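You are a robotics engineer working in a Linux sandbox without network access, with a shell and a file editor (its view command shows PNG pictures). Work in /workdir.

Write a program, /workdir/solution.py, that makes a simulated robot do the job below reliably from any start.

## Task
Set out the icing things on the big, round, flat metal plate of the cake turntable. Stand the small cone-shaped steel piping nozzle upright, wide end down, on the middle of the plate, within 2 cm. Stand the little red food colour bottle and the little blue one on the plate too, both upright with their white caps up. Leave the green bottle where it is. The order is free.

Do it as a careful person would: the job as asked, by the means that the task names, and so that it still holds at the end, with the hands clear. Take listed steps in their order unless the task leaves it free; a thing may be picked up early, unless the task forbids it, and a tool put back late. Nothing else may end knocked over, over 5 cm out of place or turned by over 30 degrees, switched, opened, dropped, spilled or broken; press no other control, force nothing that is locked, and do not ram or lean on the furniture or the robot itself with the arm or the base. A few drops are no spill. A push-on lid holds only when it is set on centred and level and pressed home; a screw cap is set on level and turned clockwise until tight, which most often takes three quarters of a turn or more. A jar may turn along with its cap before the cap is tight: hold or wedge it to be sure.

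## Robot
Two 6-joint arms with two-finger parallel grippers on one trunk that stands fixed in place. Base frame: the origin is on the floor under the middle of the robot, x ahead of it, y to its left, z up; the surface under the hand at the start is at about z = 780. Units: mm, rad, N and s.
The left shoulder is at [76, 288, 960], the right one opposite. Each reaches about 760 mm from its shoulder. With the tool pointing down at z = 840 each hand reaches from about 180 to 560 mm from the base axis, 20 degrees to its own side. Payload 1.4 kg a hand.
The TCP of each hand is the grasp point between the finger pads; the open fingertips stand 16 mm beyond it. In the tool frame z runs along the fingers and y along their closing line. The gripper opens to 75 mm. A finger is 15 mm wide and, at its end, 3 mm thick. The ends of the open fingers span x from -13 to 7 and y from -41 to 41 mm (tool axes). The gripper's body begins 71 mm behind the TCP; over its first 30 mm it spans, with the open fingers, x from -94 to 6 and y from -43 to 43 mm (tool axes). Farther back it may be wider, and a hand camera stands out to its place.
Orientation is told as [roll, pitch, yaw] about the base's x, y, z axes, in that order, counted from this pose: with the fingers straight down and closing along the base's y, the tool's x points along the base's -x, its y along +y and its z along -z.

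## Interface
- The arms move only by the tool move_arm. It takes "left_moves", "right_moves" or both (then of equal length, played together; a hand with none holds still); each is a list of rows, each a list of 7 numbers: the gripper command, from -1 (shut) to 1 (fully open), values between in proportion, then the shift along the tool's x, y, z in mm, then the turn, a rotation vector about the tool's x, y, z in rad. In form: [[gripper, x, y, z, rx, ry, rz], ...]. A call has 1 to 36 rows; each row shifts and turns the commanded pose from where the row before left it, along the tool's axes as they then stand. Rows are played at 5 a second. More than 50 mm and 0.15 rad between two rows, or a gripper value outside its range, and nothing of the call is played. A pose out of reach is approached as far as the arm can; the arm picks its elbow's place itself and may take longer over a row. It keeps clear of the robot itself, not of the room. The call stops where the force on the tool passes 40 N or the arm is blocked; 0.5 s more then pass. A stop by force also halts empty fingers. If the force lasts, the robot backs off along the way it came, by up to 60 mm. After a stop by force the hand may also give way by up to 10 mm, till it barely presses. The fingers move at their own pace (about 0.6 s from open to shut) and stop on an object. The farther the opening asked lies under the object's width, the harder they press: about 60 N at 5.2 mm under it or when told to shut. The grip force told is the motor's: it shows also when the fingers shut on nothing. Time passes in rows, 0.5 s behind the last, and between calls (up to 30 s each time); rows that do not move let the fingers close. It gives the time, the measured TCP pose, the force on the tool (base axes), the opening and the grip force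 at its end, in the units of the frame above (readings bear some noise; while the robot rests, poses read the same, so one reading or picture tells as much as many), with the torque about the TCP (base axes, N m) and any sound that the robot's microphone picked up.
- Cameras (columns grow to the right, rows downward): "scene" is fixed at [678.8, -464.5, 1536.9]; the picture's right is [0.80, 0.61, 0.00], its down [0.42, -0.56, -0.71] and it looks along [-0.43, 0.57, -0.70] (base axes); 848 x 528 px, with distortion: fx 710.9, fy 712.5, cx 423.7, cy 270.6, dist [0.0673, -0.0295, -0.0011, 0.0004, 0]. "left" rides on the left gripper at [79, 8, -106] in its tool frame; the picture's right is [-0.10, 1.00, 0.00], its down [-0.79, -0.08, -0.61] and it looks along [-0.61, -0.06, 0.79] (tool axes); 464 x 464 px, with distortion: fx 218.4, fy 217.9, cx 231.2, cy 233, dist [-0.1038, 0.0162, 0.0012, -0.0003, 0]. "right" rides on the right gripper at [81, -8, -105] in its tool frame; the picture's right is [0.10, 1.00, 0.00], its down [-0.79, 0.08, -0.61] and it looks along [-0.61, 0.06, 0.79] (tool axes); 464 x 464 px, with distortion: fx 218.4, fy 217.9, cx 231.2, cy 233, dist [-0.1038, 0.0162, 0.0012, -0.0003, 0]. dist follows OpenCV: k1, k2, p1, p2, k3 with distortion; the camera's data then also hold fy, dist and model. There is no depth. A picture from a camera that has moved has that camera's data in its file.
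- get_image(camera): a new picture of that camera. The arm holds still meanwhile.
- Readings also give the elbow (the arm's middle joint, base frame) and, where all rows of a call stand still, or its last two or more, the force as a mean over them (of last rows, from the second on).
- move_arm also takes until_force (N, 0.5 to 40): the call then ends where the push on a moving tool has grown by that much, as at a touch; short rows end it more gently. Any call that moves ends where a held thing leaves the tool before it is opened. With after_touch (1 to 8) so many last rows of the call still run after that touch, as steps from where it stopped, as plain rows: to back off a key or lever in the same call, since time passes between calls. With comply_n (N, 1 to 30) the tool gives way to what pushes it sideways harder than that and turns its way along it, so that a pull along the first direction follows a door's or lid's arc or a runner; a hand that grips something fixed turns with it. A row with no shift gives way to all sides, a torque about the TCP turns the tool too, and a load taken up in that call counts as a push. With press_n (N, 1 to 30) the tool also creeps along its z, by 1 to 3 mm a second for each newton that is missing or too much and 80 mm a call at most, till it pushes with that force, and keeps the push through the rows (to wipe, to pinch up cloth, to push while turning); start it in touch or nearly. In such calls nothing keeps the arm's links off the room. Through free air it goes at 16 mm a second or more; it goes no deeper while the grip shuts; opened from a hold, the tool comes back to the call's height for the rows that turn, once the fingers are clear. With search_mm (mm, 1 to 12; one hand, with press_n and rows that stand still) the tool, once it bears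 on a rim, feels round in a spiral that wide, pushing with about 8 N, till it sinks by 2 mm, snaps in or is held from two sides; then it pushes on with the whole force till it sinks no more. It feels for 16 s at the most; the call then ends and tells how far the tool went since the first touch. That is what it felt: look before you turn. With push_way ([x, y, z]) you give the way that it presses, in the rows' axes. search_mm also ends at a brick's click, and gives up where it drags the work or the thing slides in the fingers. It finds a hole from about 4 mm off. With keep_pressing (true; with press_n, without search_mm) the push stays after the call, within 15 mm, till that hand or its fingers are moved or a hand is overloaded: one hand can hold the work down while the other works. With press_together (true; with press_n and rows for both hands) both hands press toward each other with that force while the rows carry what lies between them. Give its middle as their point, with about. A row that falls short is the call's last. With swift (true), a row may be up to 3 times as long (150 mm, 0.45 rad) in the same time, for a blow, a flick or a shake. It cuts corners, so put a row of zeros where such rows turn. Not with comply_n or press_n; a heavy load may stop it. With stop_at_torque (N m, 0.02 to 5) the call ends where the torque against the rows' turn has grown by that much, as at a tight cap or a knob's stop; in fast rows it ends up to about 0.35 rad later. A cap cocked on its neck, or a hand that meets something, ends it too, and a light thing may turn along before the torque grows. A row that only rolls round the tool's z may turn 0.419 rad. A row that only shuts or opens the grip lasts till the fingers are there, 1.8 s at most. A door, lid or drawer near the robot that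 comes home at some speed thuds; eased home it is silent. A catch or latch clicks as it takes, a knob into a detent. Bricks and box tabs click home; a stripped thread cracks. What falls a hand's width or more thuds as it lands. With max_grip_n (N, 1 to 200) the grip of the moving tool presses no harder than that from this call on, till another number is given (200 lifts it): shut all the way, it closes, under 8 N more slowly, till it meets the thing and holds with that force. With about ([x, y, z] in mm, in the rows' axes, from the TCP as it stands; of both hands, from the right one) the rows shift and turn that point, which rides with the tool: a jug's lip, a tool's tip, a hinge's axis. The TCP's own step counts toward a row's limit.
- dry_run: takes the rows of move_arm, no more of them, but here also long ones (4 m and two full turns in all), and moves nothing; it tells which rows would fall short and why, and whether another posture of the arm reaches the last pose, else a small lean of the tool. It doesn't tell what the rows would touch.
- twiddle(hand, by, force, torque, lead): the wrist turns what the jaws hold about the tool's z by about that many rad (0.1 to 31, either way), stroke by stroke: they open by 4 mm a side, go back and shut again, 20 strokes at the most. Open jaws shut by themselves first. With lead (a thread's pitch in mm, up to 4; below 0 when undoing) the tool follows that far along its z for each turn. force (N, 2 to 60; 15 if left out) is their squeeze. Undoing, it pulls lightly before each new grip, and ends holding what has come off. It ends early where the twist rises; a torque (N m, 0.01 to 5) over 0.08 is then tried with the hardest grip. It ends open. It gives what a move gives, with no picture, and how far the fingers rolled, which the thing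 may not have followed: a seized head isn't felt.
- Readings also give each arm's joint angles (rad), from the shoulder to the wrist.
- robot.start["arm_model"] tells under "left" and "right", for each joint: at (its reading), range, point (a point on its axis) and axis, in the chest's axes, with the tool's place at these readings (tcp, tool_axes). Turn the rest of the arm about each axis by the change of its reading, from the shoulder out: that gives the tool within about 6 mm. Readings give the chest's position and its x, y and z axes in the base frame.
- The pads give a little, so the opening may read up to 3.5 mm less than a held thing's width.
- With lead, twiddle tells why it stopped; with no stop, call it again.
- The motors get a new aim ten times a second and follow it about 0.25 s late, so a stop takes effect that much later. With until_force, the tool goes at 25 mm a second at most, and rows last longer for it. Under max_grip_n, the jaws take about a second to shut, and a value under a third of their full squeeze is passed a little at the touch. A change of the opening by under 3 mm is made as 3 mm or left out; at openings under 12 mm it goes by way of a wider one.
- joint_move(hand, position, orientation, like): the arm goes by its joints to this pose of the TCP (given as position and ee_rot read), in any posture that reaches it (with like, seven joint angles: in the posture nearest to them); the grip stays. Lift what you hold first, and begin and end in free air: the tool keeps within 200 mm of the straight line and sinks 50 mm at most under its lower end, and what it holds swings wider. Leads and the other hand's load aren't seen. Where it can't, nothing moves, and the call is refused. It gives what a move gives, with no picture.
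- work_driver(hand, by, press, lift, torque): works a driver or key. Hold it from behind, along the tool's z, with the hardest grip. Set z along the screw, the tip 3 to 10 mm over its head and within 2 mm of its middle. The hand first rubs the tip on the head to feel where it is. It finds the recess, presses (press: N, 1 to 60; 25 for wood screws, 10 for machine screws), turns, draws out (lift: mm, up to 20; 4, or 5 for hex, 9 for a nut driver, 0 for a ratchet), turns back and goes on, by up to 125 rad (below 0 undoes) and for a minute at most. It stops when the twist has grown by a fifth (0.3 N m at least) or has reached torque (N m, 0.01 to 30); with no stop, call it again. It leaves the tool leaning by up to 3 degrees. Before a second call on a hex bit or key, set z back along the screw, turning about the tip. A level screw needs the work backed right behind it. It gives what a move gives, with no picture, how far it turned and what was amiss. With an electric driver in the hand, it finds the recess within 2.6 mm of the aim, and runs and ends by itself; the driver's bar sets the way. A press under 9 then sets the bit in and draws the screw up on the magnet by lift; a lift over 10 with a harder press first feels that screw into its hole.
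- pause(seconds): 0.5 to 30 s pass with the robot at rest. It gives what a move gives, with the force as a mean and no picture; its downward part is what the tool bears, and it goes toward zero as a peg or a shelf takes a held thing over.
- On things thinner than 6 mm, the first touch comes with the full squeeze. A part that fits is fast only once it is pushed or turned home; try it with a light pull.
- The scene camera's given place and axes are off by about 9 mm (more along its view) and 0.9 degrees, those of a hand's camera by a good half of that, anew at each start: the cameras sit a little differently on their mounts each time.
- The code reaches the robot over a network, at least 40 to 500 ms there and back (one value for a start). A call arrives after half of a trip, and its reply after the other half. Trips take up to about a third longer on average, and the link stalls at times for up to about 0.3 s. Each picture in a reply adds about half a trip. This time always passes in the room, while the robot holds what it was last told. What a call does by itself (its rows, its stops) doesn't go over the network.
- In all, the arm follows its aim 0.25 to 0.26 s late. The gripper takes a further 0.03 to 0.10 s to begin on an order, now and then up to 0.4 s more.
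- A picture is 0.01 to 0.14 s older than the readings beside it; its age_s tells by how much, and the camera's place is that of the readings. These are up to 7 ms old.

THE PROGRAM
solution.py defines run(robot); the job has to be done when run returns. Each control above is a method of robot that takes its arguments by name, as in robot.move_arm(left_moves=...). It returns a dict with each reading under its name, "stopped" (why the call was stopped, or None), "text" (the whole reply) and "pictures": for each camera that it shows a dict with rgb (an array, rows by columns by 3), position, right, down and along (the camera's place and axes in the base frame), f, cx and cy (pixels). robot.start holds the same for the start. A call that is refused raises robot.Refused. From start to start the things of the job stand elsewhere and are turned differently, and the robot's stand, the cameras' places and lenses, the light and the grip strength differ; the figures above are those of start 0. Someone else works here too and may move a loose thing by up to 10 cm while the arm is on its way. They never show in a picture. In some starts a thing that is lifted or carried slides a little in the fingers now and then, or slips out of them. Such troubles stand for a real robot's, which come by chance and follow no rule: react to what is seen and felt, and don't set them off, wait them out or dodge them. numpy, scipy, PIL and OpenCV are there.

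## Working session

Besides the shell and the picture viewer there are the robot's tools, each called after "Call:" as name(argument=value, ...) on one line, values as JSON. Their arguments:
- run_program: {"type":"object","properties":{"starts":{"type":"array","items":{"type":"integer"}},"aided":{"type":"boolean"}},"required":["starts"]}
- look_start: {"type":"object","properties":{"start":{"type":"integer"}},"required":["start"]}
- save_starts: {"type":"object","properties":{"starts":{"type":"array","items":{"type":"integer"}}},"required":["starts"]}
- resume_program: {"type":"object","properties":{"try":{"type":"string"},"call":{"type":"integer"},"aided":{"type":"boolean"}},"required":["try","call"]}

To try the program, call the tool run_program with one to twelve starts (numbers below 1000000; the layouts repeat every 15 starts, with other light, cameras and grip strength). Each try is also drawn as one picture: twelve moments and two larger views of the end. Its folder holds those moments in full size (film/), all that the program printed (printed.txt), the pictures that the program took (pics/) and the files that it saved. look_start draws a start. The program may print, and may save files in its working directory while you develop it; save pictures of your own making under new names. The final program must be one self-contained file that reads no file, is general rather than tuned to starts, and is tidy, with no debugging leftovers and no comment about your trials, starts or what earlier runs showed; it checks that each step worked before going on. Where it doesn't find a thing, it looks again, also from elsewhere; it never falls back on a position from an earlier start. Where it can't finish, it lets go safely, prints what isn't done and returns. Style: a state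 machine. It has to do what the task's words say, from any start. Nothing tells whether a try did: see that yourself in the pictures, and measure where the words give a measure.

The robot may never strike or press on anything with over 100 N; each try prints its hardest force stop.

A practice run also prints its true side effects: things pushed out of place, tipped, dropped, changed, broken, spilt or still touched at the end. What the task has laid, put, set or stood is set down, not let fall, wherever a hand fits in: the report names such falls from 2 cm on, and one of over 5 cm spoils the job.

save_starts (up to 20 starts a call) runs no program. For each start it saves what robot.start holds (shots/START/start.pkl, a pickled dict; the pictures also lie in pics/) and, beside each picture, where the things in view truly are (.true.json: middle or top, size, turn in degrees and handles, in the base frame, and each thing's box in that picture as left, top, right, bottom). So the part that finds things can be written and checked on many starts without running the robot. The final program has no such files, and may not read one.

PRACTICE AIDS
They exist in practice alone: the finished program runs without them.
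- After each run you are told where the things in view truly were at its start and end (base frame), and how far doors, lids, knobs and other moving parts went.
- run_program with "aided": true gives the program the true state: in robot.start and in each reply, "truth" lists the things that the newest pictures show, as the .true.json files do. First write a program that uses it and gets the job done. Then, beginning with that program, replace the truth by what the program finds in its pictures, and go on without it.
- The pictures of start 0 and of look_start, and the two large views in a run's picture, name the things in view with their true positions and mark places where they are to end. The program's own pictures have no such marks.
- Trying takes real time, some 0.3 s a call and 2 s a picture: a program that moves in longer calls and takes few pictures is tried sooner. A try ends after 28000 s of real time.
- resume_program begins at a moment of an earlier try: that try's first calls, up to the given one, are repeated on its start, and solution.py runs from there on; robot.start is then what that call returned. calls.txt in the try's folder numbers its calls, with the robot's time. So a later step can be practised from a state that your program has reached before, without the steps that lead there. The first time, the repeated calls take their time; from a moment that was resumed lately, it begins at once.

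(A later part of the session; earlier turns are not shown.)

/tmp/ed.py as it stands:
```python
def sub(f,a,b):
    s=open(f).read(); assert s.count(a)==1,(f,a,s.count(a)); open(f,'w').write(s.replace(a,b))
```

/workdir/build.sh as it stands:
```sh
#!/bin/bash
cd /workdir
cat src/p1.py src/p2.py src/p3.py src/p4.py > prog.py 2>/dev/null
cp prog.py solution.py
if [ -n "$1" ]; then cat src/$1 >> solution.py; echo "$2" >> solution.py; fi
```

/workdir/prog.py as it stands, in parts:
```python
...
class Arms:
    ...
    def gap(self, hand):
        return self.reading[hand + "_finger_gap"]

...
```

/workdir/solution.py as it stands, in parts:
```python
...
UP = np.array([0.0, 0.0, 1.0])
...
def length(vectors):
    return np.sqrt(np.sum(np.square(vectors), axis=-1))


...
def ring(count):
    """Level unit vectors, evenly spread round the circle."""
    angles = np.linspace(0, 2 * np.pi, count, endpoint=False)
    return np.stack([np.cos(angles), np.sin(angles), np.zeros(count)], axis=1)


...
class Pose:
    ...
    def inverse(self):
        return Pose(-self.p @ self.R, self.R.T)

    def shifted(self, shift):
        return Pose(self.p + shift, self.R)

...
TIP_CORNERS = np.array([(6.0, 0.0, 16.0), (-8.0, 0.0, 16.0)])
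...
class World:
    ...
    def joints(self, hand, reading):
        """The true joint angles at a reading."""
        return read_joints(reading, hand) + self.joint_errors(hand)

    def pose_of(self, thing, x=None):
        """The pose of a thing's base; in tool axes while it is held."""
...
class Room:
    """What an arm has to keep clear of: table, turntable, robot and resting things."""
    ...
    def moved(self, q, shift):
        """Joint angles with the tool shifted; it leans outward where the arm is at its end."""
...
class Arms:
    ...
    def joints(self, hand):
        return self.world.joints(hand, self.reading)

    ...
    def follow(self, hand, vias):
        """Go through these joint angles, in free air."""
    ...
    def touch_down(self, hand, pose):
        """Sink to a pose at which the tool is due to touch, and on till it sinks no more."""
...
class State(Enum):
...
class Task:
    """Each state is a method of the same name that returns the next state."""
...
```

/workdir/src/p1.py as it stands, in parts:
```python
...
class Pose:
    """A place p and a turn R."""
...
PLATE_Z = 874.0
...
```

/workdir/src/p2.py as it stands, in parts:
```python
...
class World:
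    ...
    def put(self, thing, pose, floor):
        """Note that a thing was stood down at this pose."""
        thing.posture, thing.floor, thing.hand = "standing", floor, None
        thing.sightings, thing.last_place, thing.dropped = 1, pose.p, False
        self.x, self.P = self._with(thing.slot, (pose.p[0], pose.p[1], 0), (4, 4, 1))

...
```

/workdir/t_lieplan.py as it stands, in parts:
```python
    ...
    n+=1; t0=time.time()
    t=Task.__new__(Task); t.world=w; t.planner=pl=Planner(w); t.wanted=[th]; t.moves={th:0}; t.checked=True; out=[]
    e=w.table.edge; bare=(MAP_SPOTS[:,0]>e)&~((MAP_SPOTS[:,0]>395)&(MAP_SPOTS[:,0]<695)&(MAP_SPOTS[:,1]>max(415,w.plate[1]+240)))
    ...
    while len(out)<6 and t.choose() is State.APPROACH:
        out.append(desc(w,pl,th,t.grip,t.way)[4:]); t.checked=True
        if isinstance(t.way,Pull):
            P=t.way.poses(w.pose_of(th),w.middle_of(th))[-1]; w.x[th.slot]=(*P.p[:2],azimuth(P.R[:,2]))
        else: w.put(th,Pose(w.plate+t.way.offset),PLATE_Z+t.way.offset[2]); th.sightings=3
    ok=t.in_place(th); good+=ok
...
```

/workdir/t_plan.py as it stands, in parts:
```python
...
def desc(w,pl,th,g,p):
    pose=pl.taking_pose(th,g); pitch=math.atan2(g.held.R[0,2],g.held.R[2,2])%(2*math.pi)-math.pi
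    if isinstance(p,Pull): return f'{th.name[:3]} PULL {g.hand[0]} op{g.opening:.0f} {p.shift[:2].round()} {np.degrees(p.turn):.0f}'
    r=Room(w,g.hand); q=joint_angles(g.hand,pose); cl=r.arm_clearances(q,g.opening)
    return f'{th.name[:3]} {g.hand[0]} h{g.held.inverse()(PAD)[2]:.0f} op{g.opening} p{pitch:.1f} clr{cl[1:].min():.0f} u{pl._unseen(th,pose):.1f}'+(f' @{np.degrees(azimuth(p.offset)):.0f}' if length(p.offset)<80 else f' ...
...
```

```bash
cd /workdir && python3 - <<'EOF'
import sys; sys.path.insert(0,'/tmp')
from ed import sub
sub('t_lieplan.py',"t.moves={th:0}","t.moves=dict.fromkeys(order,0)")
sub('t_lieplan.py',"""        out.append(desc(w,pl,th,t.grip,t.way)[4:]); t.checked=True
""","""        out.append(desc(w,pl,t.thing,t.grip,t.way)[4*(t.thing is th):]); t.checked=True
""")
sub('t_lieplan.py',"else: w.put(th,Pose(w.plate+t.way.offset),PLATE_Z+t.way.offset[2]); th.sightings=3","else: w.put(t.thing,Pose(w.plate+t.way.offset),PLATE_Z+t.way.offset[2]); t.thing.sightings=3")
EOF
timeout 500 python3 t_lieplan.py 1 50 > /tmp/lie1.txt 2>&1; cut -c1-200 /tmp/late1.txt | grep -E 'FAIL|\||^[0-9]+ [0-9]+$|Error'; echo; grep -E 'FAIL|^[0-9]+ [0-9]+$|Error' /tmp/lie1.txt | cut -c1-260; wc -l /tmp/late1.txt /tmp/lie1.txt
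```

```text
8 ok 6s r61@271 x644 y39 blu l h38 op56 p1.0 clr15 u0.0 @0 | pip l h21 op50 p1.0 clr10 u0.0 @0
7 ok 4s r88@310 x680 y32 blu l h38 op56 p0.7 clr15 u0.0 RELAY[48. 83.  0.] | pip l h21 op50 p0.9 clr10 u0.0 @0

7 pip FAIL 12s z874 r17@20 a342: 
9 pip FAIL 16s z780 r106@169 a3: 
9 pip FAIL 15s z780 r112@163 a228: 
8 pip FAIL 17s z874 r72@-82 a351: PULL l op75 [45. 78.] 0 | PULL l op75 [-78. 45.] 0 | PULL l op75 [ -0. -90.] 0 | PULL l op75 [78. 45.] 0 | PULL l op75 [-78. 45.] 0 | PULL l op75 [ -0. -90.] 0
7 pip FAIL 12s z780 r129@-89 a159: 
45 50
  32 /tmp/late1.txt
  51 /tmp/lie1.txt
  83 total
```

```bash
cd /workdir && cat src/devlog.py lg.sh; grep -n -i -E "slip|state|pull" runs/038_start154/dev.txt | head -60
```

```text
# ======== DEV WRAPPER (not part of the final program)
_run = run
def run(robot):
    import pickle, time, traceback
    np.set_printoptions(suppress=True, linewidth=200, precision=1)
    START = robot.start
    if globals().get('RESUME'):
        START = dict(robot.pause(seconds=0.5)); START['pictures'] = {c: robot.get_image(camera=c)['pictures'][c] for c in ('scene', 'left', 'right')}
    LOG = [('start', None, START)]
    RT = {}
    F = open('dev.txt', 'w')
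    import builtins
    def say(*a): F.write(' '.join(map(str, a)) + '\n'); F.flush()
    def _print(*a): say('  PRINT', *a); builtins.print(*a)
    globals()['print'] = _print
    def tz(r):
        th = t.thing
        if not th or th.posture != 'held': return ''
        T = [x for x in r.get('truth') or [] if x['name'] == ('piping nozzle' if not th.colour else 'food colour bottle')]
        if not T: return ''
        b = min(T, key=lambda x: length(np.array(r[th.hand + '_position']) - x['centre']))
        return f"T{np.array(b['centre'])} {b.get('tilt')}"
    class R:
        Refused = robot.Refused; start = START
        def __getattr__(self, n):
            def call(**k):
                t1 = time.time(); r = getattr(robot, n)(**k); RT[n + k.get('camera', '')] = RT.get(n + k.get('camera', ''), 0) + time.time() - t1; LOG.append((n, k, r)); i = len(LOG) - 1
                if n == 'move_arm':
                    h = 'left' if 'left_moves' in k else 'right'; rows = k[h + '_moves']
                    say(f"  #{i} t{r['clock']:.0f} {h[0]} rows{len(rows)} g{rows[0][0]:.2f} {({a: b for a, b in k.items() if 'moves' not in a}) or ''} pos{np.array(r[h+'_position'])} F{np.array(r[h+'_force'])} gap{r[h+'_finger_gap']} gf{r[h+'_gripper_force']}", ('STOP ' + str(r['stopped'])) if r['stopped'] else '', [b for a, b in r.items() if 'out of reach' in a] or '', [str(a) + str(b) for a, b in r.items() if 'sound' in a or 'hear' in a] or '', tz(r))
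                return r
            return call
    t = Task(R()); w = t.world
    if globals().get('RESUME'):
        for th in t.wanted: th.may_lie = True
        for h in SIDES:
            if START[h + '_finger_gap'] < 70: t.arms.set_fingers(h, 75)
        LOG[1:] = []
    def truth_of(th):
        T = LOG[-1][2].get('truth') or []
        T = [x for x in T if x['name'] == ('piping nozzle' if not th.colour else 'food colour bottle')]
        if not T or not th.posture: return ''
        P = w.pose_of(th)
        if th.posture == 'held': P = t.arms.tool(th.hand) @ P
        c = P(th.shape.height / 2 * UP); b = min(T, key=lambda x: length(c - x['centre']))
        return f" err{c - b['centre']} tilt{b.get('tilt')}" if length(c - b['centre']) < 60 else ' err?'
    up = w.update; acc = w._accept; sc = []
    def accept(fit): sc.append(round(float(fit.score), 2)); acc(fit)
    w._accept = accept
    def update(view):
        sc.clear(); t0 = time.time(); seen = up(view)
        T = [x for x in (LOG[-1][2].get('truth') or []) if x['name'] == 'cake turntable plate']
        say(f"  #{len(LOG)-1} LOOK {view.name} {time.time()-t0:.1f}s {sc} plate{w.plate[:2]}" + (f" err{w.plate[:2]-T[0]['centre'][:2]}" if T else ''), *[f"| {th.name[:3]}{'+' if th in seen else '-'}{th.sightings} {th.posture and th.posture[:2]} " + (f"{w.x[th.slot]*(1,1,57.3)}" if th.posture else '') + (truth_of(th) if th in seen else '') for th in w.things if th in seen or not th.posture or th is t.thing])
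        LOG.append(('world', (w.x.copy(), w.P.copy(), [(th.posture, th.floor, th.hand, th.sightings) for th in w.things], {h: a.copy() for h, a in t.arms.aims.items()}), None)); WS.append((len(LOG) - 2, LOG.pop()))
        return seen
    WS = []
    w.update = update
    play = t.arms._play; AIMS = []
    def _play(hand, aims, **o):
        a0 = t.arms.aims[hand].copy(); q0 = read_joints(t.arms.reading, hand); s = play(hand, aims, **o)
        AIMS.append((len(LOG) - 1, hand, a0, q0, np.array(aims), read_joints(t.arms.reading, hand), s)); return s
    t.arms._play = _play
    run_ = t.arms._run
    def _run_(hand, path, **o):
        s = run_(hand, path, **o); say(f"       miss {t.arms.tool(hand).p - tool_pose(hand, path[-1]).p} lag {np.round((t.arms.aims[hand]-read_joints(t.arms.reading, hand))*1000)}"); return s
    t.arms._run = _run_
    seq = []; NOTES = []
    if globals().get('DROPS'):
        rng = np.random.default_rng(int(abs(robot.start['pictures']['scene']['position'][0]) * 100) + DROPS); done = set(); follow = t.arms.follow
        def _follow(hand, vias):
            th = t.thing
            if seq[-1] == 'car' and th not in done and len(vias) > 6:
                done.add(th)
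                if rng.random() < DROP_SHARE[th.name[0]]:
                    k = int(rng.integers(3, len(vias))); follow(hand, vias[:k]); gap = t.arms.gap(hand)
                    t.arms.openings[hand] = gap + 9; t.arms._run(hand, np.array([t.arms.joints(hand), vias[k]])); t.arms.set_fingers(hand, 0)
                    NOTES.append('DEVDROP ' + th.name[:3]); say('  DEV DROP'); return
            follow(hand, vias)
        t.arms.follow = _follow
    for s in State:
        n = s.name.lower()
        if hasattr(t, n):
            def f(fn=getattr(t, n), n=n):
                say(n.upper(), t.thing.name if t.thing else ''); seq.append(n[:3]); r = fn()
                if n == 'choose' and r is State.APPROACH:
                    g = t.grip; R_ = g.held.R; P_ = t.taking_pose()
                    say(f"  plan {t.thing.name} {t.thing.posture} {g.hand} h{g.held.inverse()(PAD)[2]:.0f} op{g.opening} pitch {math.atan2(-P_.R[2,0],-P_.R[2,2]):.2f} spin {np.degrees(g.spin):.0f} -> {t.way}")
                    if t.thing.posture == 'lying' or length(t.way.offset) > 80: NOTES.append(t.thing.name[:3] + (' pull' if isinstance(t.way, Pull) else ' ' + t.thing.posture))
                return r
            setattr(t, n, f)
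    t0 = time.time()
    try: t.run()
    except Exception: say(traceback.format_exc()); builtins.print(traceback.format_exc()[-300:])
    builtins.print('states', len(seq), 'pics', len(WS), 'real', round(time.time() - t0), NOTES)
    pickle.dump(dict(log=LOG, worlds=WS, aims=AIMS), open('log.pkl', 'wb'))
#!/bin/bash
# lg.sh RUN from to : condensed log between call numbers
python3 - "$@" <<'P'
import sys,re
run=sys.argv[1]; lo=int(sys.argv[2]) if len(sys.argv)>2 else 0; hi=int(sys.argv[3]) if len(sys.argv)>3 else 9999; mode=sys.argv[4] if len(sys.argv)>4 else ''
n=0; cur=''
for l in open(f'runs/{run}/dev.txt'):
    l=l.rstrip(); m=re.match(r'\s+#(\d+)',l)
    if m: n=int(m.group(1))
    if not lo<=n<=hi or (l.strip().startswith('miss') and 'm' not in mode): continue
    if l.startswith('  plan'): cur=l.split()[1][:3]
    if l.startswith(('SURVEY','CHOOSE','APPROACH','DESCEND')): continue
    if 's' in mode and m and not re.search(r'STOP|reach|heard|max_grip',l): continue
    if 'LOOK' in l:
        parts=l.split('|'); l=re.sub(r'\d\.\ds |plate\[[^]]*\]','',parts[0])+'|'.join(p for p in parts[1:] if p.strip().startswith(cur) or 'a' in mode)
    l=re.sub(r'np.float64|array|\{.max_grip_n.: \d+\}|offset=|shift=',"",l); l=re.sub(r'(\d\.\d\d)\d+',r'\1',l); l=re.sub(r' +',' ',l)
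    if not m and not l.startswith(' '): l=l.split()[0]
    print((f'[{n}]' if 's' in mode and not m else '')+l[:190],end='\n' if m or len(l)>12 else ' ')
P
43:  PRINT the piping nozzle has slipped out of the fingers
207:  plan piping nozzle lying left h39 op75.0 pitch -0.60 spin 0 -> Pull(shift=array([  -0., -140.,    0.]), turn=np.float64(0.0))
237:PULL piping nozzle
```

```bash
cd /workdir && sed -n 28,48p runs/038_start154/dev.txt | grep -v miss | cut -c1-230; echo ...; sed -n 205,285p runs/038_start154/dev.txt | grep -v '  miss' | cut -c1-220; ls runs/038_start154 runs/038_start154/film
```

```text
  #11 t28 l rows3 g0.33  pos[328.  133.5 801.1] F[-0.5 -0.6  2.6] gap49.9 gf0.0    
  #12 t28 l rows1 g0.33  pos[326.8 132.4 800.6] F[ 1.7 -0.5  0.4] gap49.9 gf0.1    
  #13 LOOK left 0.1s [0.69] plate[463.1 240.8] | pip+5 st [326.8 150.2   0. ]
GRASP piping nozzle
  #14 t33 l rows2 g-1.00 {'max_grip_n': 7} pos[326.9 132.4 800.6] F[ 1.1 -0.7 -0.9] gap19.5 gf6.9    
  #15 t34 l rows2 g-1.00  pos[326.4 134.4 814. ] F[ 1.1 -1.5 -2.1] gap19.5 gf6.5    
CARRY piping nozzle
  #16 LOOK scene 0.1s [0.94, 0.71, 0.72] plate[463.3 239. ] | blu+3 st [550.2   0.2   0. ] | gre+4 st [646.9  -0.9   0. ] | pip-5 he [ -3.9  21.7 168.4]
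  #17 t37 l rows19 g-1.00  pos[325.6 135.5 920.6] F[ 1.1 -0.2 -0.7] gap1.3 gf0.6 STOP stopped in row 9 (left hand): the held thing left the tool; the commanded pose is now the measured one   
  PRINT CARRY: stopped in row 9 (left hand): the held thing left the tool; the commanded pose is now the measured one
RECOVER piping nozzle
  #18 t38 l rows1 g-1.00  pos[325.7 135.6 920.4] F[ 0.5  0.6 -0.3] gap0.0 gf38.4    
  PRINT the piping nozzle has slipped out of the fingers
  #19 t39 l rows2 g0.33 {'max_grip_n': 20} pos[325.8 135.8 920.4] F[ 0.3 -0.1  0.3] gap49.9 gf0.0    
  #20 LOOK left 1.0s [0.96] plate[463.5 238.7] | pip-0 None 
  #21 LOOK scene 0.5s [0.94, 0.73, 0.71] plate[463.4 238.1] | blu+4 st [550.1  -0.9   0. ] | gre+5 st [646.9  -2.    0. ] | pip-0 None 
SURVEY piping nozzle
  #22 t47 l rows22 g0.33  pos[298.2 190.3 941.1] F[ 1.5 -1.  -0.3] gap49.9 gf0.0    
...
SURVEY red bottle
CHOOSE red bottle
  plan piping nozzle lying left h39 op75.0 pitch -0.60 spin 0 -> Pull(shift=array([  -0., -140.,    0.]), turn=np.float64(0.0))
APPROACH piping nozzle
  #101 t273 l rows24 g0.49  pos[307.1 166.  966. ] F[ 0.   3.5 -0.4] gap56.0 gf0.1    
  #102 LOOK left 0.8s [0.96, 0.77, 0.81] plate[460.3 234.1] | red+10 st [408.4 203.9   0. ] | blu+23 st [545.2  -5.5   0. ] | pip-2 ly [367.3 242.2 260.2]
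  #103 t276 l rows6 g0.49  pos[203.2 152.6 962.7] F[ 1.2 -1.9  1.1] gap56.0 gf0.1    
  #104 LOOK left 0.1s [0.92, 0.97, 0.69, 0.64] plate[460.5 234. ] | red+11 st [408.5 203.8   0. ] | blu+24 st [545.3  -5.6   0. ] | pip+3 ly [367.4 242.4 259.5]
DESCEND piping nozzle
  #105 t280 l rows12 g1.00  pos[336.9 181.8 835.2] F[-0.2 -0.8  2.2] gap74.9 gf0.0    
  #106 LOOK left 0.3s [0.97] plate[460.5 234.1] | pip-3 ly [367.3 242.4 259.6]
  #107 LOOK scene 0.4s [0.94, 0.74, 0.72, 0.69] plate[460.4 234. ] | red+12 st [408.5 203.8   0. ] | blu+25 st [545.3  -5.6   0. ] | gre+7 st [642.1  -7.5   0. ] | pip-3 ly [367.4 242.4 259.5]
  #108 LOOK right 0.3s [0.72, 0.64, 0.76] plate[460.4 233.8] | blu+26 st [545.2  -5.9   0. ] | gre+8 st [642.   -7.8   0. ] | pip-3 ly [367.3 242.2 259.5]
ALIGN piping nozzle
  #109 t284 l rows3 g1.00  pos[349.5 189.6 821. ] F[-1.3 -0.6  2. ] gap74.9 gf0.1    
  #110 t285 l rows3 g1.00  pos[358.  196.8 803. ] F[-2.6 -0.5  2.6] gap74.9 gf0.1    
  #111 t286 l rows1 g1.00  pos[362.6 193.6 806.5] F[-0.1 -0.3 -2.4] gap74.9 gf0.0    
  #112 t287 l rows1 g1.00  pos[358.9 194.8 804.5] F[ 3.3 -3.4 -3.2] gap74.9 gf0.1    
  #113 t288 l rows1 g1.00  pos[359.2 195.9 804.1] F[-1.9  2.2  1.5] gap74.9 gf0.1    
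  #114 LOOK left 0.5s [] plate[460.4 233.8] | pip-3 ly [367.3 242.2 259.5]
  #115 t290 l rows4 g1.00  pos[360.3 194.7 798. ] F[-2.8  0.8  6.7] gap74.9 gf0.1    
  #116 t292 l rows3 g1.00  pos[360.2 195.  797.2] F[-8.3  1.2 11.5] gap74.6 gf0.0    
  #117 t292 l rows1 g1.00  pos[360.1 194.7 798.5] F[-0.4 -0.9  1.2] gap74.9 gf0.0    
PULL piping nozzle
  #118 t298 l rows2 g-1.00 {'max_grip_n': 7} pos[360.6 194.9 798.3] F[-1.8  0.5  1.2] gap0.6 gf0.0    
  #119 t301 l rows12 g-1.00  pos[356.9  54.9 798.5] F[-0.1  3.6  1.6] gap0.6 gf0.1    
  #120 t303 l rows3 g-1.00  pos[359.3  51.6 796.5] F[-1.6  2.5  3.4] gap0.6 gf0.0    
  #121 t304 l rows3 g-1.00  pos[359.5  52.5 795.2] F[-1.8 -0.1  6.4] gap0.6 gf0.1    
  #122 t306 l rows3 g-1.00  pos[359.4  52.8 794.7] F[-3.  -1.6  7.9] gap0.6 gf0.0    
  #123 t307 l rows1 g-1.00  pos[360.1  53.1 796.4] F[-0.9 -1.8 -0.6] gap0.6 gf0.0    
  #124 t308 l rows2 g1.00 {'max_grip_n': 20} pos[357.9  56.1 797.4] F[-2.4  1.3  0.3] gap74.6 gf0.0    
  #125 t310 l rows6 g1.00  pos[333.6  41.1 830.3] F[ 0.3 -0.1 -2.3] gap74.6 gf0.1    
  #126 LOOK left 1.3s [0.89, 0.83] plate[460.5 233.9] | blu+27 st [545.2  -5.9   0. ] | pip-0 None 
SURVEY piping nozzle
  #127 t320 l rows33 g1.00  pos[330.8 186.6 983.3] F[ 3.3 -2.3  2.2] gap74.6 gf0.2    
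  #128 LOOK left 1.4s [0.83, 0.88, 0.79, 0.83] plate[460.6 233.9] | red+13 st [408.6 203.7   0. ] | blu+28 st [545.2  -5.8   0. ] | gre+9 st [642.   -7.8   0. ] | pip-0 None 
SURVEY piping nozzle
  #129 t326 l rows16 g1.00  pos[446.  225.3 985. ] F[-5.7  0.8 -3.2] gap74.6 gf0.0    
  #130 LOOK left 1.5s [0.95, 0.87, 0.78] plate[460.4 234. ] | red+14 st [408.3 203.8   0. ] | gre+10 st [642.   -7.5   0. ] | pip-0 None 
SURVEY piping nozzle
  #131 t334 l rows26 g1.00  pos[287.5 184.3 922.1] F[ 2.  -0.8  2.2] gap74.6 gf0.1    
  #132 LOOK left 1.9s [0.83, 0.86, 0.82, 0.85, 0.65] plate[460.3 234.1] | red+15 st [408.2 203.9   0. ] | blu+29 st [545.1  -5.6   0. ] | gre+11 st [641.9  -7.4   0. ] | pip+1 ly [362.9 247.1 270.1]
SURVEY piping nozzle
  #133 t340 l rows16 g1.00  pos[309.6 299.1 919.7] F[ 0.3 -0.5  0.1] gap74.6 gf0.1    
  #134 LOOK left 1.8s [0.81, 0.81, 0.64] plate[460.3 234.1] | red+16 st [408.2 203.9   0. ] | pip+1 ly [367.6 250.3 278.3]
SURVEY piping nozzle
  #135 t344 l rows5 g1.00  pos[275.  350.4 973.8] F[-0.4 -1.8 -2.8] gap74.6 gf0.1    
  #136 LOOK left 0.2s [0.75, 0.73, 0.41] plate[460.3 234.1] | red+17 st [408.3 203.9   0. ] | pip+2 ly [367.6 249.8 278.9]
SURVEY piping nozzle
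CHOOSE piping nozzle
  plan blue bottle standing left h28 op56 pitch 0.60 spin 342 -> Place(offset=array([ 58.9, -34. ,   0. ]), yaw=np.float64(5.654866776461628))
APPROACH blue bottle
  #137 t358 l rows24 g1.00  pos[523.   -8.5 960.4] F[-10.1   7.3  -4.1] gap74.6 gf0.0    
  #138 LOOK left 0.4s [0.81, 0.86] plate[460.4 234. ] | blu+30 st [545.2  -5.7   0. ] | gre+12 st [642.   -7.5   0. ]
DESCEND blue bottle
  #139 t362 l rows7 g0.49  pos[524.9  -4.5 856.6] F[ 1.7 -1.8  1.7] gap55.7 gf0.1    
  #140 LOOK left 0.5s [0.82, 0.89] plate[460.4 234. ] | blu+31 st [545.1  -5.7   0. ] | gre+13 st [642.   -7.5   0. ]
ALIGN blue bottle
  #141 t364 l rows4 g0.49  pos[541.   -8.9 835.6] F[-5.   2.9  1.4] gap55.7 gf0.0    
runs/038_start154:
calls.txt
dev.txt
film
film.png
log.pkl
pics
printed.txt
solution.py

runs/038_start154/film:
00_0s.png
01_33s.png
02_47s.png
03_64s.png
04_93s.png
05_121s.png
06_164s.png
07_210s.png
08_243s.png
09_273s.png
10_340s.png
11_419s.png
```

```bash
cd /workdir && for f in $(grep -l "slipped" runs/*/printed.txt); do d=$(dirname $f); echo "$d: $(grep -c slipped $f) $(grep -c DEVDROP $f) $(grep -h 'not done' $f | head -1 | cut -c1-40)"; done; ls runs | wc -l
```

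```text
runs/014_start30: 1 1 
runs/014_start34: 3 1 not done: the piping nozzle hasn't been 
runs/014_start42: 2 1 
runs/019_start46: 1 0 not done: the piping nozzle hasn't been 
runs/021_start34: 2 1 
runs/021_start44: 2 1 not done: the red bottle hasn't been sto
runs/021_start48: 2 1 
runs/021_start50: 1 1 
runs/021_start52: 1 1 
runs/021_start53: 1 1 
runs/021_start55: 2 1 
runs/021_start58: 1 1 
runs/022_start4: 3 0 
runs/024_start61: 1 1 not done: the piping nozzle hasn't been 
runs/024_start62: 1 1 
runs/024_start64: 1 1 
runs/024_start68: 2 1 
runs/024_start69: 2 1 
runs/024_start70: 1 1 
runs/024_start71: 2 1 not done: the blue bottle hasn't been st
runs/024_start73: 1 1 
runs/027_start112: 1 0 not done: the piping nozzle hasn't been 
runs/036_start135: 1 0 not done: the piping nozzle hasn't been 
runs/037_start135: 1 0 
runs/038_start154: 1 0 not done: the piping nozzle hasn't been 
runs/038_start157: 1 0 not done: the piping nozzle hasn't been 
156
```

```bash
cd /workdir && cat src/exp_force.py src/exp_slip.py; for d in runs/039*; do echo $d; cut -c1-260 $d/printed.txt | head -20; done
```

```text
_run0 = run
def run(robot):
    import builtins
    init = Task.__init__; rec = []
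    def __init__(t, r):
        init(t, r); w = t.world; t.wanted = [w.nozzle]; n = [int(abs(robot.start['pictures']['scene']['position'][0]) * 100) % 2]
        grasp, release, carry = t.grasp, t.release, t.carry
        def g():
            n[0] += 1; w.nozzle.shape = replace(NOZZLE, force=(7, 20)[n[0] % 2]); return grasp()
        def c():
            h = t.grip.hand; rec.append([w.nozzle.shape.force, 'slip'])
            if w.nozzle.floor == PLATE_Z:
                room, q = Room(w, h), t.arms.joints(h)
                up = [room.moved(q, s) for s in (30 * UP, 60 * UP, *[60 * UP + 25 * d for d in ring(6)], 40 * UP)]
                t.arms.follow(h, [u for u in up if u is not None for _ in range(2)])
            g0 = t.arms.gap(h); s = carry()
            if s is State.SET_DOWN: rec[-1][1] = 'ok'
            return s
        def rel():
            s = release(); w.nozzle.dropped = len(rec) < 9; t.moves[w.nozzle] = 0; w.shunned.clear(); return s
        t.grasp, t.carry, t.release = g, c, rel
    Task.__init__ = __init__
    pr = builtins.print; builtins.print = lambda *a: pr(*a) if 'slid' in str(a) or 'Error' in str(a) or 'not done' in str(a) else None
    try: _run0(robot)
    finally: builtins.print = pr
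    pr(' '.join(f'{f}{s}' for f, s in rec))

class W:
    plate = np.array([623, 100, 874.]); shunned = []
    def joint_errors(s, h): return np.zeros(6)
    def joints(s, h, r): return read_joints(r, h)
    def resting(s): return []
def run(robot):
    np.set_printoptions(precision=0, suppress=True)
    w = W(); a = Arms(robot, w); a.openings['left'] = 0; h = 'left'
    def show(tag):
        r = a.reading
        print(tag, r['clock'], np.array(r['left_position']), r['left_finger_gap'], r['left_gripper_force'], (r['stopped'] or '')[:20],
              [(t['centre'], t['tilt']) for t in r.get('truth', []) if 'nozzle' in t['name']])
    show('start')
    a.touch_down(h, a.tool(h).shifted(-13 * UP)); show('down')
    a.set_fingers(h, 30); a.set_fingers(h, 0, FORCE); show('force')
    a.settle(h, a.tool(h).shifted(14 * UP), 3); show('lifted')
    robot.get_image(camera='scene')
    tool = a.tool(h); held = tool.inverse() @ Pose(tool.p - 18 * UP)
    goal = joint_angles(h, Pose((618, 100, 915), tool_axes(-0.42, 0.72)))
    across, down = Room(w, h).route(a.joints(h), goal, 17, NOZZLE.balls_at(held))
    try: a.follow(h, across + down[:-2])
    except Blocked: pass
    show('carried')
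    a.reading = robot.pause(seconds=2); show('later')
runs/039_start112
not done: the piping nozzle hasn't been stood in its place

runs/039_start135
20ok 7ok 20ok 7ok 20ok 7ok 20ok 7ok 20ok
runs/039_start137
20ok 7ok 20ok 7ok 20ok 7slip 20ok 7ok 20ok
runs/039_start154
the piping nozzle has slid in the fingers
7ok 20slip 7ok 20ok 7ok 20ok 7ok 20ok 7ok
runs/039_start157
20ok 7ok 20ok 7ok 20ok 7ok 20ok 7ok 20ok
runs/039_start4
the piping nozzle has slid in the fingers
20ok 7ok 20slip 20ok 7ok 20ok 7ok 20ok 7ok
runs/039_start46
20ok 7ok 20ok 7ok 20ok 7ok 20ok 7ok 20ok
runs/039_start69
the piping nozzle has slid in the fingers
not done: the piping nozzle hasn't been stood in its place
20ok 7ok 20ok 7ok 20ok 7ok 20ok 7slip 7slip
```

```bash
cd /workdir && cat > t_slide.py <<'EOF'
import re,glob,numpy as np
for f in sorted(glob.glob('runs/0[123]*/dev.txt')):
    cur=None; out=[]
    for l in open(f):
        if l.startswith('CARRY'): cur=l.split()[1][:3]; first=None; g=[]
        if l.startswith(('RELEASE','RECOVER')) and cur:
            if first is not None and last is not None:
                d=last-first
                out.append(f"{cur}:{d[0]:.0f},{d[1]:.0f},{d[2]:.0f}"+('!' if l.startswith('REC') else '')+(f"g{g[0]-g[-1]:.1f}" if g and g[0]-g[-1]>0.4 else ''))
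            cur=None
        if cur:
            m=re.search(cur+r'[+-]\d+ he \[([^\]]*)\]',l)
            if m:
                last=np.array(m.group(1).split(),float)
                if first is None: first=last
            m=re.search(r'gap([\d.]+)',l)
            if m: g.append(float(m.group(1)))
    big=[o for o in out if '!' in o or 'g' in o[4:] or max(abs(float(x)) for x in re.split('[,!g]',o[4:])[:2])>=3]
    if f[5:8]>='025' or big: print(f[5:-8],len(out),big)
EOF
python3 t_slide.py | grep -v '\[\]' | cut -c1-150; python3 t_slide.py | awk '{s+=$2} END {print s}'
```

```text
010_start14 4 ['pip:0,0,0g0.4']
020_start45 3 ['pip:0,0,0g0.7']
022_start31 3 ['pip:0,0,0g0.6']
022_start4 4 ['pip:0,0,0!g19.8']
023_start47 3 ['blu:2,4,0']
023_start60 3 ['red:2,3,-2']
023_start65 3 ['red:3,2,-1']
023_start67 3 ['pip:3,-1,-1']
024_start61 3 ['pip:0,0,0!g19.6']
024_start62 5 ['pip:0,0,0!g19.3']
024_start64 4 ['pip:0,0,0!g17.9']
024_start68 5 ['pip:0,0,0!g19.5', 'pip:-1,0,0g0.4', 'red:0,0,0!g25.1']
024_start69 5 ['pip:0,0,0!g18.4', 'pip:0,0,0!']
024_start70 4 ['pip:0,0,0!g21.8']
024_start71 4 ['pip:0,0,0!g20.8', 'blu:0,0,0!g13.6']
024_start73 4 ['pip:0,0,0!g18.9']
037_start135 4 ['pip:0,0,0!', 'pip:8,7,-1']
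038_start154 3 ['pip:0,0,0!']
038_start157 4 ['pip:0,0,0!']
038_start160 3 ['pip:0,-1,-1g0.9']
039_start137 8 ['pip:1,1,-1g0.6', 'pip:2,0,-1g1.1', 'pip:5,-1,-0']
039_start154 9 ['pip:0,0,0!g21.1']
039_start157 9 ['pip:4,1,-2']
039_start4 9 ['pip:0,0,0!g15.4']
039_start46 9 ['pip:-1,-0,-0g0.7', 'pip:2,-0,-0g0.7']
039_start69 8 ['pip:0,0,0g0.7', 'pip:0,0,0!']
162
```

```bash
cd /workdir && cat > src/exp_deep.py <<'EOF'

_run0 = run
def run(robot):
    import builtins
    init = Task.__init__; rec = []
    def __init__(t, r):
        init(t, r); w = t.world; t.wanted = [w.nozzle, w.red]
        grasp, release, carry = t.grasp, t.release, t.carry
        def rel_truth():
            h = t.grip.hand; T = [x for x in t.arms.reading.get('truth') or [] if x['name'] == ('piping nozzle' if not t.thing.colour else 'food colour bottle')]
            if not T: return np.full(3, np.nan)
            tool = t.arms.tool(h); c = min((np.array(x['centre']) for x in T), key=lambda c: length(c - tool.p))
            return w.pose_of(t.thing).inverse()(tool.inverse()(c)) if t.thing.posture == 'held' else np.full(3, np.nan)
        def g():
            h = t.grip.hand
            if t.thing is w.nozzle and t.thing.posture == 'standing':
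                tool = t.arms.tool(h); over = tool(TIP_CORNERS)[:, 2].min() - t.thing.floor
                t.arms.touch_down(h, tool.shifted(-over * UP)); t.grip = replace(t.grip, width=22)
            return grasp()
        def c():
            h = t.grip.hand; rec.append([t.thing.name[0], t.arms.gap(h), 'SLIP']); z0 = t.arms.tool(h).p[2]
            def dz():
                T = [x for x in t.arms.reading.get('truth') or [] if x['name'] == ('piping nozzle' if not t.thing.colour else 'food colour bottle')]
                tool = t.arms.tool(h)
                return min((np.array(x['centre']) for x in T), key=lambda c: length(c - tool.p))[2] - tool.p[2] if T else np.nan
            d0 = dz()
            if t.thing.floor == PLATE_Z:
                room, q = Room(w, h), t.arms.joints(h)
                up = [room.moved(q, s) for s in (40 * UP, 80 * UP, *[80 * UP + 25 * d for d in ring(6)], 60 * UP)]
                t.arms.follow(h, [u for u in up if u is not None for _ in range(2)])
            s = carry()
            if s is State.SET_DOWN: rec[-1][2] = f'{dz() - d0:+.0f}' + (f'g{t.arms.gap(h):.1f}' if abs(t.arms.gap(h) - rec[-1][1]) > 0.4 else '')
            return s
        def rel():
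            th = t.thing; s = release(); th.dropped = sum(x[0] == th.name[0] for x in rec) < (7 if th.colour else 10); t.moves[th] = 0; w.shunned.clear(); return s
        t.grasp, t.carry, t.release = g, c, rel
    Task.__init__ = __init__
    pr = builtins.print; builtins.print = lambda *a: pr(*a) if 'Error' in str(a) or 'not done' in str(a) else None
    try: _run0(robot)
    finally: builtins.print = pr
    pr(' '.join(f'{n}{g:.0f}:{s}' for n, g, s in rec))
EOF
./build.sh exp_deep.py && cat src/devlog.py >> solution.py && tail -3 solution.py | cut -c1-100; grep -n "^_run\|^def run" solution.py
```

```text
    except Exception: say(traceback.format_exc()); builtins.print(traceback.format_exc()[-300:])
    builtins.print('states', len(seq), 'pics', len(WS), 'real', round(time.time() - t0), NOTES)
    pickle.dump(dict(log=LOG, worlds=WS, aims=AIMS), open('log.pkl', 'wb'))
2055:def run(robot):
2058:_run0 = run
2059:def run(robot):
2101:_run = run
2102:def run(robot):
```

Call:
run_program(starts=[4,46,69,112,135,137,154,157], aided=true)

```text
start 4: the program ran to its end; ended at 181 s after 93 calls; force stops 0; side effects: none; picture: runs/040_start4/film.png
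truly, at the start (base frame, mm): piping nozzle middle [333.0, 144.0, 801.0], turned -73.0 degrees; cake turntable plate top top [470.0, 232.0, 874.0], turned 90.0 degrees; food colour bottle middle [342.0, 216.0, 817.0], turned 110.0 degrees; food colour bottle middle [554.0, -6.0, 817.0], turned -51.0 degrees; oil dish middle [370.0, -410.0, 798.0], turned 90.0 degrees; small baking tin middle [590.0, -410.0, 787.0], turned 90.0 degrees; cake turntable plate middle [470.0, 232.0, 868.0], turned to -0.0 degrees (shut 0.0, open 360.0); cake turntable middle [470.0, 232.0, 820.0], turned -90.0 degrees; pastry brush middle [750.0, -250.0, 785.0], turned 90.0 degrees; food colour bottle middle [650.0, -8.0, 817.0], turned 90.0 degrees; dumpling wrapper press middle [495.0, 550.0, 808.0], turned -90.0 degrees
truly, at the end (base frame, mm): piping nozzle middle [471.0, 233.0, 895.0], turned -12.0 degrees; cake turntable plate top top [470.0, 232.0, 874.0], turned 89.0 degrees; food colour bottle middle [414.0, 201.0, 911.0], turned 123.0 degrees; food colour bottle middle [533.0, 198.0, 911.0], turned -68.0 degrees; oil dish middle [370.0, -410.0, 798.0], turned 90.0 degrees; cake turntable plate middle [470.0, 232.0, 868.0], turned to -0.7 degrees (shut 0.0, open 360.0); cake turntable middle [470.0, 232.0, 820.0], turned -90.0 degrees; dumpling wrapper press middle [495.0, 550.0, 808.0], turned -90.0 degrees; small baking tin middle [590.0, -410.0, 787.0], turned 90.0 degrees
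truly, parts that move: cake turntable plate turns from 0 (shut) to 360 (open) degrees: -0 at the start, -1.8 to 0.2 on the way, -0.7 at the end; dumpling wrapper press lever turns from 0 (shut) to 100 (open) degrees: 100 at the start, 100 to 100 on the way, 100 at the end
states 42 pics 31 real 432 []

start 46: the program ran to its end; ended at 158 s after 87 calls; force stops 0; side effects: none; picture: runs/040_start46/film.png
truly, at the start (base frame, mm): piping nozzle middle [410.0, 34.0, 801.0], turned -93.0 degrees; cake turntable plate top top [520.0, -4.0, 874.0], turned 90.0 degrees; food colour bottle middle [428.0, -283.0, 817.0], turned -106.0 degrees; food colour bottle middle [640.0, -187.0, 817.0], turned -83.0 degrees; cake turntable plate middle [520.0, -4.0, 868.0], turned to -0.0 degrees (shut 0.0, open 360.0); dumpling wrapper press middle [545.0, 450.0, 808.0], turned -90.0 degrees; cake turntable middle [520.0, -4.0, 820.0], turned -90.0 degrees; dumpling wrapper press lever middle [691.0, 450.0, 948.0], turned to 100.0 degrees (shut 0.0, open 100.0)
truly, at the end (base frame, mm): piping nozzle middle [526.0, 1.0, 895.0], turned 40.0 degrees; cake turntable plate top top [520.0, -4.0, 874.0], turned 99.0 degrees; food colour bottle middle [470.0, -47.0, 911.0], turned -60.0 degrees; food colour bottle middle [564.0, -58.0, 911.0], turned -47.0 degrees; oil dish middle [420.0, -510.0, 798.0], turned 90.0 degrees; dumpling wrapper press middle [545.0, 450.0, 808.0], turned -90.0 degrees; small baking tin middle [640.0, -510.0, 787.0], turned 90.0 degrees; dumpling wrapper press lever middle [691.0, 450.0, 948.0], turned to 100.0 degrees (shut 0.0, open 100.0)
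truly, parts that move: cake turntable plate turns from 0 (shut) to 360 (open) degrees: -0 at the start, -0.3 to 9 on the way, 9 at the end; dumpling wrapper press lever turns from 0 (shut) to 100 (open) degrees: 100 at the start, 100 to 100 on the way, 100 at the end
states 36 pics 28 real 424 []

start 69: the program ran to its end; ended at 128 s after 72 calls; force stops 0; side effects: none; picture: runs/040_start69/film.png
truly, at the start (base frame, mm): piping nozzle middle [367.0, 219.0, 801.0], turned 114.0 degrees; cake turntable plate top top [488.0, 150.0, 874.0], turned 90.0 degrees; food colour bottle middle [357.0, -109.0, 817.0], turned -117.0 degrees; food colour bottle middle [453.0, -46.0, 817.0], turned -151.0 degrees; oil dish middle [420.0, -410.0, 798.0], turned 90.0 degrees; small baking tin middle [640.0, -410.0, 787.0], turned 90.0 degrees; food colour bottle middle [668.0, -90.0, 817.0], turned 90.0 degrees; dumpling wrapper press middle [545.0, 550.0, 808.0], turned -90.0 degrees; pastry brush middle [800.0, -250.0, 785.0], turned 90.0 degrees
truly, at the end (base frame, mm): piping nozzle middle [487.0, 147.0, 895.0], turned 90.0 degrees; cake turntable plate top top [488.0, 150.0, 874.0], turned 94.0 degrees; food colour bottle middle [424.0, 147.0, 911.0], turned -72.0 degrees; food colour bottle middle [492.0, 91.0, 911.0], turned -129.0 degrees; oil dish middle [420.0, -410.0, 798.0], turned 90.0 degrees; cake turntable plate middle [488.0, 150.0, 868.0], turned to 4.3 degrees (shut 0.0, open 360.0); dumpling wrapper press middle [545.0, 550.0, 808.0], turned -90.0 degrees; cake turntable middle [488.0, 150.0, 820.0], turned -90.0 degrees; small baking tin middle [640.0, -410.0, 787.0], turned 90.0 degrees; dumpling wrapper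 press lever middle [691.0, 550.0, 948.0], turned to 100.0 degrees (shut 0.0, open 100.0)
truly, parts that move: cake turntable plate turns from 0 (shut) to 360 (open) degrees: -0 at the start, -0 to 4.3 on the way, 4.3 at the end; dumpling wrapper press lever turns from 0 (shut) to 100 (open) degrees: 100 at the start, 100 to 100 on the way, 100 at the end
states 33 pics 22 real 307 []

start 112: the program ran to its end; ended at 227 s after 121 calls; force stops 0; side effects: none; picture: runs/040_start112/film.png
truly, at the start (base frame, mm): piping nozzle middle [375.0, 120.0, 801.0], turned 51.0 degrees; cake turntable plate top top [623.0, 100.0, 874.0], turned 90.0 degrees; food colour bottle middle [553.0, -43.0, 817.0], turned -110.0 degrees; food colour bottle middle [666.0, -76.0, 817.0], turned 76.0 degrees; oil dish middle [470.0, -460.0, 798.0], turned 90.0 degrees; small baking tin middle [690.0, -460.0, 787.0], turned 90.0 degrees; table drawer eight middle [553.0, 40.0, 671.0], slid to 0.0 (shut 0.0, open 270.0); dumpling wrapper press middle [595.0, 500.0, 808.0], turned -90.0 degrees; food colour bottle middle [803.0, -140.0, 817.0], turned 90.0 degrees
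truly, at the end (base frame, mm): piping nozzle middle [627.0, 100.0, 895.0], turned 28.0 degrees; cake turntable plate top top [623.0, 100.0, 874.0], turned 85.0 degrees; food colour bottle middle [569.0, 139.0, 911.0], turned -128.0 degrees; food colour bottle middle [595.0, 44.0, 911.0], turned 59.0 degrees; oil dish middle [470.0, -460.0, 798.0], turned 90.0 degrees; dumpling wrapper press middle [595.0, 500.0, 808.0], turned -90.0 degrees; table drawer seven middle [553.0, -367.0, 671.0], slid to 0.0 (shut 0.0, open 270.0)
truly, parts that move: table drawer eight slides from 0 (shut) to 270 (open) mm: 0 at the start, 0 to 0 on the way, 0 at the end; cake turntable plate turns from 0 (shut) to 360 (open) degrees: -0 at the start, -6.3 to -0 on the way, -5.2 at the end; table drawer seven slides from 0 (shut) to 270 (open) mm: 0 at the start, 0 to 0 on the way, 0 at the end; table drawer nine slides from 0 (shut) to 270 (open) mm: 0 at the start, 0 to 0 on the way, 0 at the end; dumpling wrapper press lever turns from 0 (shut) to 100 (open) degrees: 100 at the start, 100 to 100 on the way, 100 at the end
GRASP: stopped in row 2 (left hand): the held thing left the tool; the commanded pose is now the measured one
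the piping nozzle has slipped out of the fingers
states 48 pics 34 real 553 ['pip pull']

start 135: the program ran to its end; ended at 190 s after 85 calls; force stops 0; side effects: none; picture: runs/040_start135/film.png
truly, at the start (base frame, mm): piping nozzle middle [332.0, 170.0, 801.0], turned -122.0 degrees; cake turntable plate top top [488.0, 100.0, 874.0], turned 90.0 degrees; food colour bottle middle [334.0, -56.0, 817.0], turned 160.0 degrees; food colour bottle middle [571.0, -23.0, 817.0], turned 172.0 degrees; oil dish middle [420.0, -460.0, 798.0], turned 90.0 degrees; cake turntable plate middle [488.0, 100.0, 868.0], turned to -0.0 degrees (shut 0.0, open 360.0); small baking tin middle [640.0, -460.0, 787.0], turned 90.0 degrees; food colour bottle middle [668.0, -140.0, 817.0], turned 90.0 degrees; cake turntable middle [488.0, 100.0, 820.0], turned -90.0 degrees; pastry brush middle [800.0, -300.0, 785.0], turned 90.0 degrees
truly, at the end (base frame, mm): piping nozzle middle [492.0, 102.0, 895.0], turned -95.0 degrees; cake turntable plate top top [488.0, 100.0, 874.0], turned 90.0 degrees; food colour bottle middle [421.0, 101.0, 911.0], turned -169.0 degrees; food colour bottle middle [451.0, 45.0, 911.0], turned -170.0 degrees; oil dish middle [420.0, -460.0, 798.0], turned 90.0 degrees; dumpling wrapper press middle [545.0, 500.0, 808.0], turned -90.0 degrees; cake turntable plate middle [488.0, 100.0, 868.0], turned to 0.1 degrees (shut 0.0, open 360.0); cake turntable middle [488.0, 100.0, 820.0], turned -90.0 degrees; small baking tin middle [640.0, -460.0, 787.0], turned 90.0 degrees
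truly, parts that move: cake turntable plate turns from 0 (shut) to 360 (open) degrees: -0 at the start, -0.7 to 0.3 on the way, 0.1 at the end; table drawer eight slides from 0 (shut) to 270 (open) mm: 0 at the start, 0 to 0 on the way, 0 at the end; table drawer nine slides from 0 (shut) to 270 (open) mm: 0 at the start, 0 to 0 on the way, 0 at the end; table drawer seven slides from 0 (shut) to 270 (open) mm: 0 at the start, 0 to 0 on the way, 0 at the end; dumpling wrapper press lever turns from 0 (shut) to 100 (open) degrees: 100 at the start, 100 to 100 on the way, 100 at the end
states 40 pics 28 real 491 []

start 137: the program ran to its end; ended at 119 s after 72 calls; force stops 0; side effects: none; picture: runs/040_start137/film.png
truly, at the start (base frame, mm): piping nozzle middle [292.0, 110.0, 801.0], turned -44.0 degrees; cake turntable plate top top [470.0, 53.0, 874.0], turned 90.0 degrees; food colour bottle middle [356.0, -90.0, 817.0], turned 143.0 degrees; food colour bottle middle [420.0, -188.0, 817.0], turned -165.0 degrees; cake turntable plate middle [470.0, 53.0, 868.0], turned to -0.0 degrees (shut 0.0, open 360.0); cake turntable middle [470.0, 53.0, 820.0], turned -90.0 degrees; dumpling wrapper press middle [495.0, 500.0, 808.0], turned -90.0 degrees; dumpling wrapper press lever middle [641.0, 500.0, 948.0], turned to 100.0 degrees (shut 0.0, open 100.0); oil dish middle [370.0, -460.0, 798.0], turned 90.0 degrees
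truly, at the end (base frame, mm): piping nozzle middle [473.0, 54.0, 895.0], turned -82.0 degrees; cake turntable plate top top [470.0, 53.0, 874.0], turned 90.0 degrees; food colour bottle middle [415.0, 26.0, 911.0], turned 125.0 degrees; food colour bottle middle [534.0, 15.0, 911.0], turned -154.0 degrees; oil dish middle [370.0, -460.0, 798.0], turned 90.0 degrees; dumpling wrapper press middle [495.0, 500.0, 808.0], turned -90.0 degrees; dumpling wrapper press lever middle [641.0, 500.0, 948.0], turned to 100.0 degrees (shut 0.0, open 100.0); small baking tin middle [590.0, -460.0, 787.0], turned 90.0 degrees; cake turntable plate middle [470.0, 53.0, 868.0], turned to -0.4 degrees (shut 0.0, open 360.0); cake turntable middle [470.0, 53.0, 820.0], turned -90.0 degrees
truly, parts that move: cake turntable plate turns from 0 (shut) to 360 (open) degrees: -0 at the start, -0.5 to 0.5 on the way, -0.4 at the end; dumpling wrapper press lever turns from 0 (shut) to 100 (open) degrees: 100 at the start, 100 to 100 on the way, 100 at the end
states 33 pics 22 real 302 []

start 154: the program ran to its end; ended at 336 s after 183 calls; force stops 0; side effects: none; picture: runs/040_start154/film.png
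truly, at the start (base frame, mm): piping nozzle middle [333.0, 144.0, 801.0], turned -73.0 degrees; cake turntable plate top top [470.0, 232.0, 874.0], turned 90.0 degrees; food colour bottle middle [342.0, 216.0, 817.0], turned 110.0 degrees; food colour bottle middle [554.0, -6.0, 817.0], turned -51.0 degrees; oil dish middle [370.0, -410.0, 798.0], turned 90.0 degrees; small baking tin middle [590.0, -410.0, 787.0], turned 90.0 degrees; cake turntable plate middle [470.0, 232.0, 868.0], turned to -0.0 degrees (shut 0.0, open 360.0); cake turntable middle [470.0, 232.0, 820.0], turned -90.0 degrees; pastry brush middle [750.0, -250.0, 785.0], turned 90.0 degrees; food colour bottle middle [650.0, -8.0, 817.0], turned 90.0 degrees; dumpling wrapper press middle [495.0, 550.0, 808.0], turned -90.0 degrees
truly, at the end (base frame, mm): piping nozzle middle [473.0, 231.0, 895.0], turned -73.0 degrees; cake turntable plate top top [470.0, 232.0, 874.0], turned 40.0 degrees; food colour bottle middle [414.0, 201.0, 911.0], turned 123.0 degrees; food colour bottle middle [535.0, 196.0, 911.0], turned -68.0 degrees; oil dish middle [370.0, -410.0, 798.0], turned 90.0 degrees; cake turntable plate middle [470.0, 232.0, 868.0], turned to -49.6 degrees (shut 0.0, open 360.0); cake turntable middle [470.0, 232.0, 820.0], turned -90.0 degrees; dumpling wrapper press middle [495.0, 550.0, 808.0], turned -90.0 degrees; small baking tin middle [590.0, -410.0, 787.0], turned 90.0 degrees; dumpling wrapper press lever middle [641.0, 550.0, 948.0], turned to 100.0 degrees (shut 0.0, open 100.0)
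truly, parts that move: cake turntable plate turns from 0 (shut) to 360 (open) degrees: -0 at the start, -56 to 2.7 on the way, -49.6 at the end; dumpling wrapper press lever turns from 0 (shut) to 100 (open) degrees: 100 at the start, 100 to 100 on the way, 100 at the end
the piping nozzle has slid in the fingers
CARRY: stopped in row 21 (left hand): the held thing left the tool; the commanded pose is now the measured one
the piping nozzle has slipped out of the fingers
states 69 pics 51 real 1033 ['pip pull', 'pip pull', 'pip lying']

start 157: the program ran to its end; ended at 266 s after 153 calls; force stops 0; side effects: none; picture: runs/040_start157/film.png
truly, at the start (base frame, mm): piping nozzle middle [375.0, 120.0, 801.0], turned 51.0 degrees; cake turntable plate top top [623.0, 100.0, 874.0], turned 90.0 degrees; food colour bottle middle [553.0, -43.0, 817.0], turned -110.0 degrees; food colour bottle middle [666.0, -76.0, 817.0], turned 76.0 degrees; oil dish middle [470.0, -460.0, 798.0], turned 90.0 degrees; cake turntable plate middle [623.0, 100.0, 868.0], turned to -0.0 degrees (shut 0.0, open 360.0); dumpling wrapper press middle [595.0, 500.0, 808.0], turned -90.0 degrees; cake turntable middle [623.0, 100.0, 820.0], turned -90.0 degrees; small baking tin middle [690.0, -460.0, 787.0], turned 90.0 degrees; dumpling wrapper press lever middle [741.0, 500.0, 948.0], turned to 100.0 degrees (shut 0.0, open 100.0); food colour bottle middle [803.0, -140.0, 817.0], turned 90.0 degrees
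truly, at the end (base frame, mm): piping nozzle middle [628.0, 100.0, 895.0], turned 166.0 degrees; cake turntable plate top top [623.0, 100.0, 874.0], turned 96.0 degrees; food colour bottle middle [570.0, 64.0, 911.0], turned -128.0 degrees; food colour bottle middle [629.0, 36.0, 911.0], turned 73.0 degrees; oil dish middle [470.0, -460.0, 798.0], turned 90.0 degrees; dumpling wrapper press middle [595.0, 500.0, 808.0], turned -90.0 degrees; table drawer seven middle [553.0, -367.0, 671.0], slid to 0.0 (shut 0.0, open 270.0)
truly, parts that move: cake turntable plate turns from 0 (shut) to 360 (open) degrees: -0 at the start, -0 to 5.6 on the way, 5.5 at the end; dumpling wrapper press lever turns from 0 (shut) to 100 (open) degrees: 100 at the start, 100 to 100 on the way, 100 at the end; table drawer eight slides from 0 (shut) to 270 (open) mm: 0 at the start, 0 to 0 on the way, 0 at the end; table drawer seven slides from 0 (shut) to 270 (open) mm: 0 at the start, 0 to 0 on the way, 0 at the end; table drawer nine slides from 0 (shut) to 270 (open) mm: 0 at the start, 0 to 0 on the way, 0 at the end
CARRY: stopped in row 16 (left hand): the held thing left the tool; the commanded pose is now the measured one
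the piping nozzle has slipped out of the fingers
CARRY: stopped in row 4 (left hand): the held thing left the tool; the commanded pose is now the measured one
the piping nozzle has slipped out of the fingers
states 69 pics 50 real 719 ['pip lying', 'pip pull']
```

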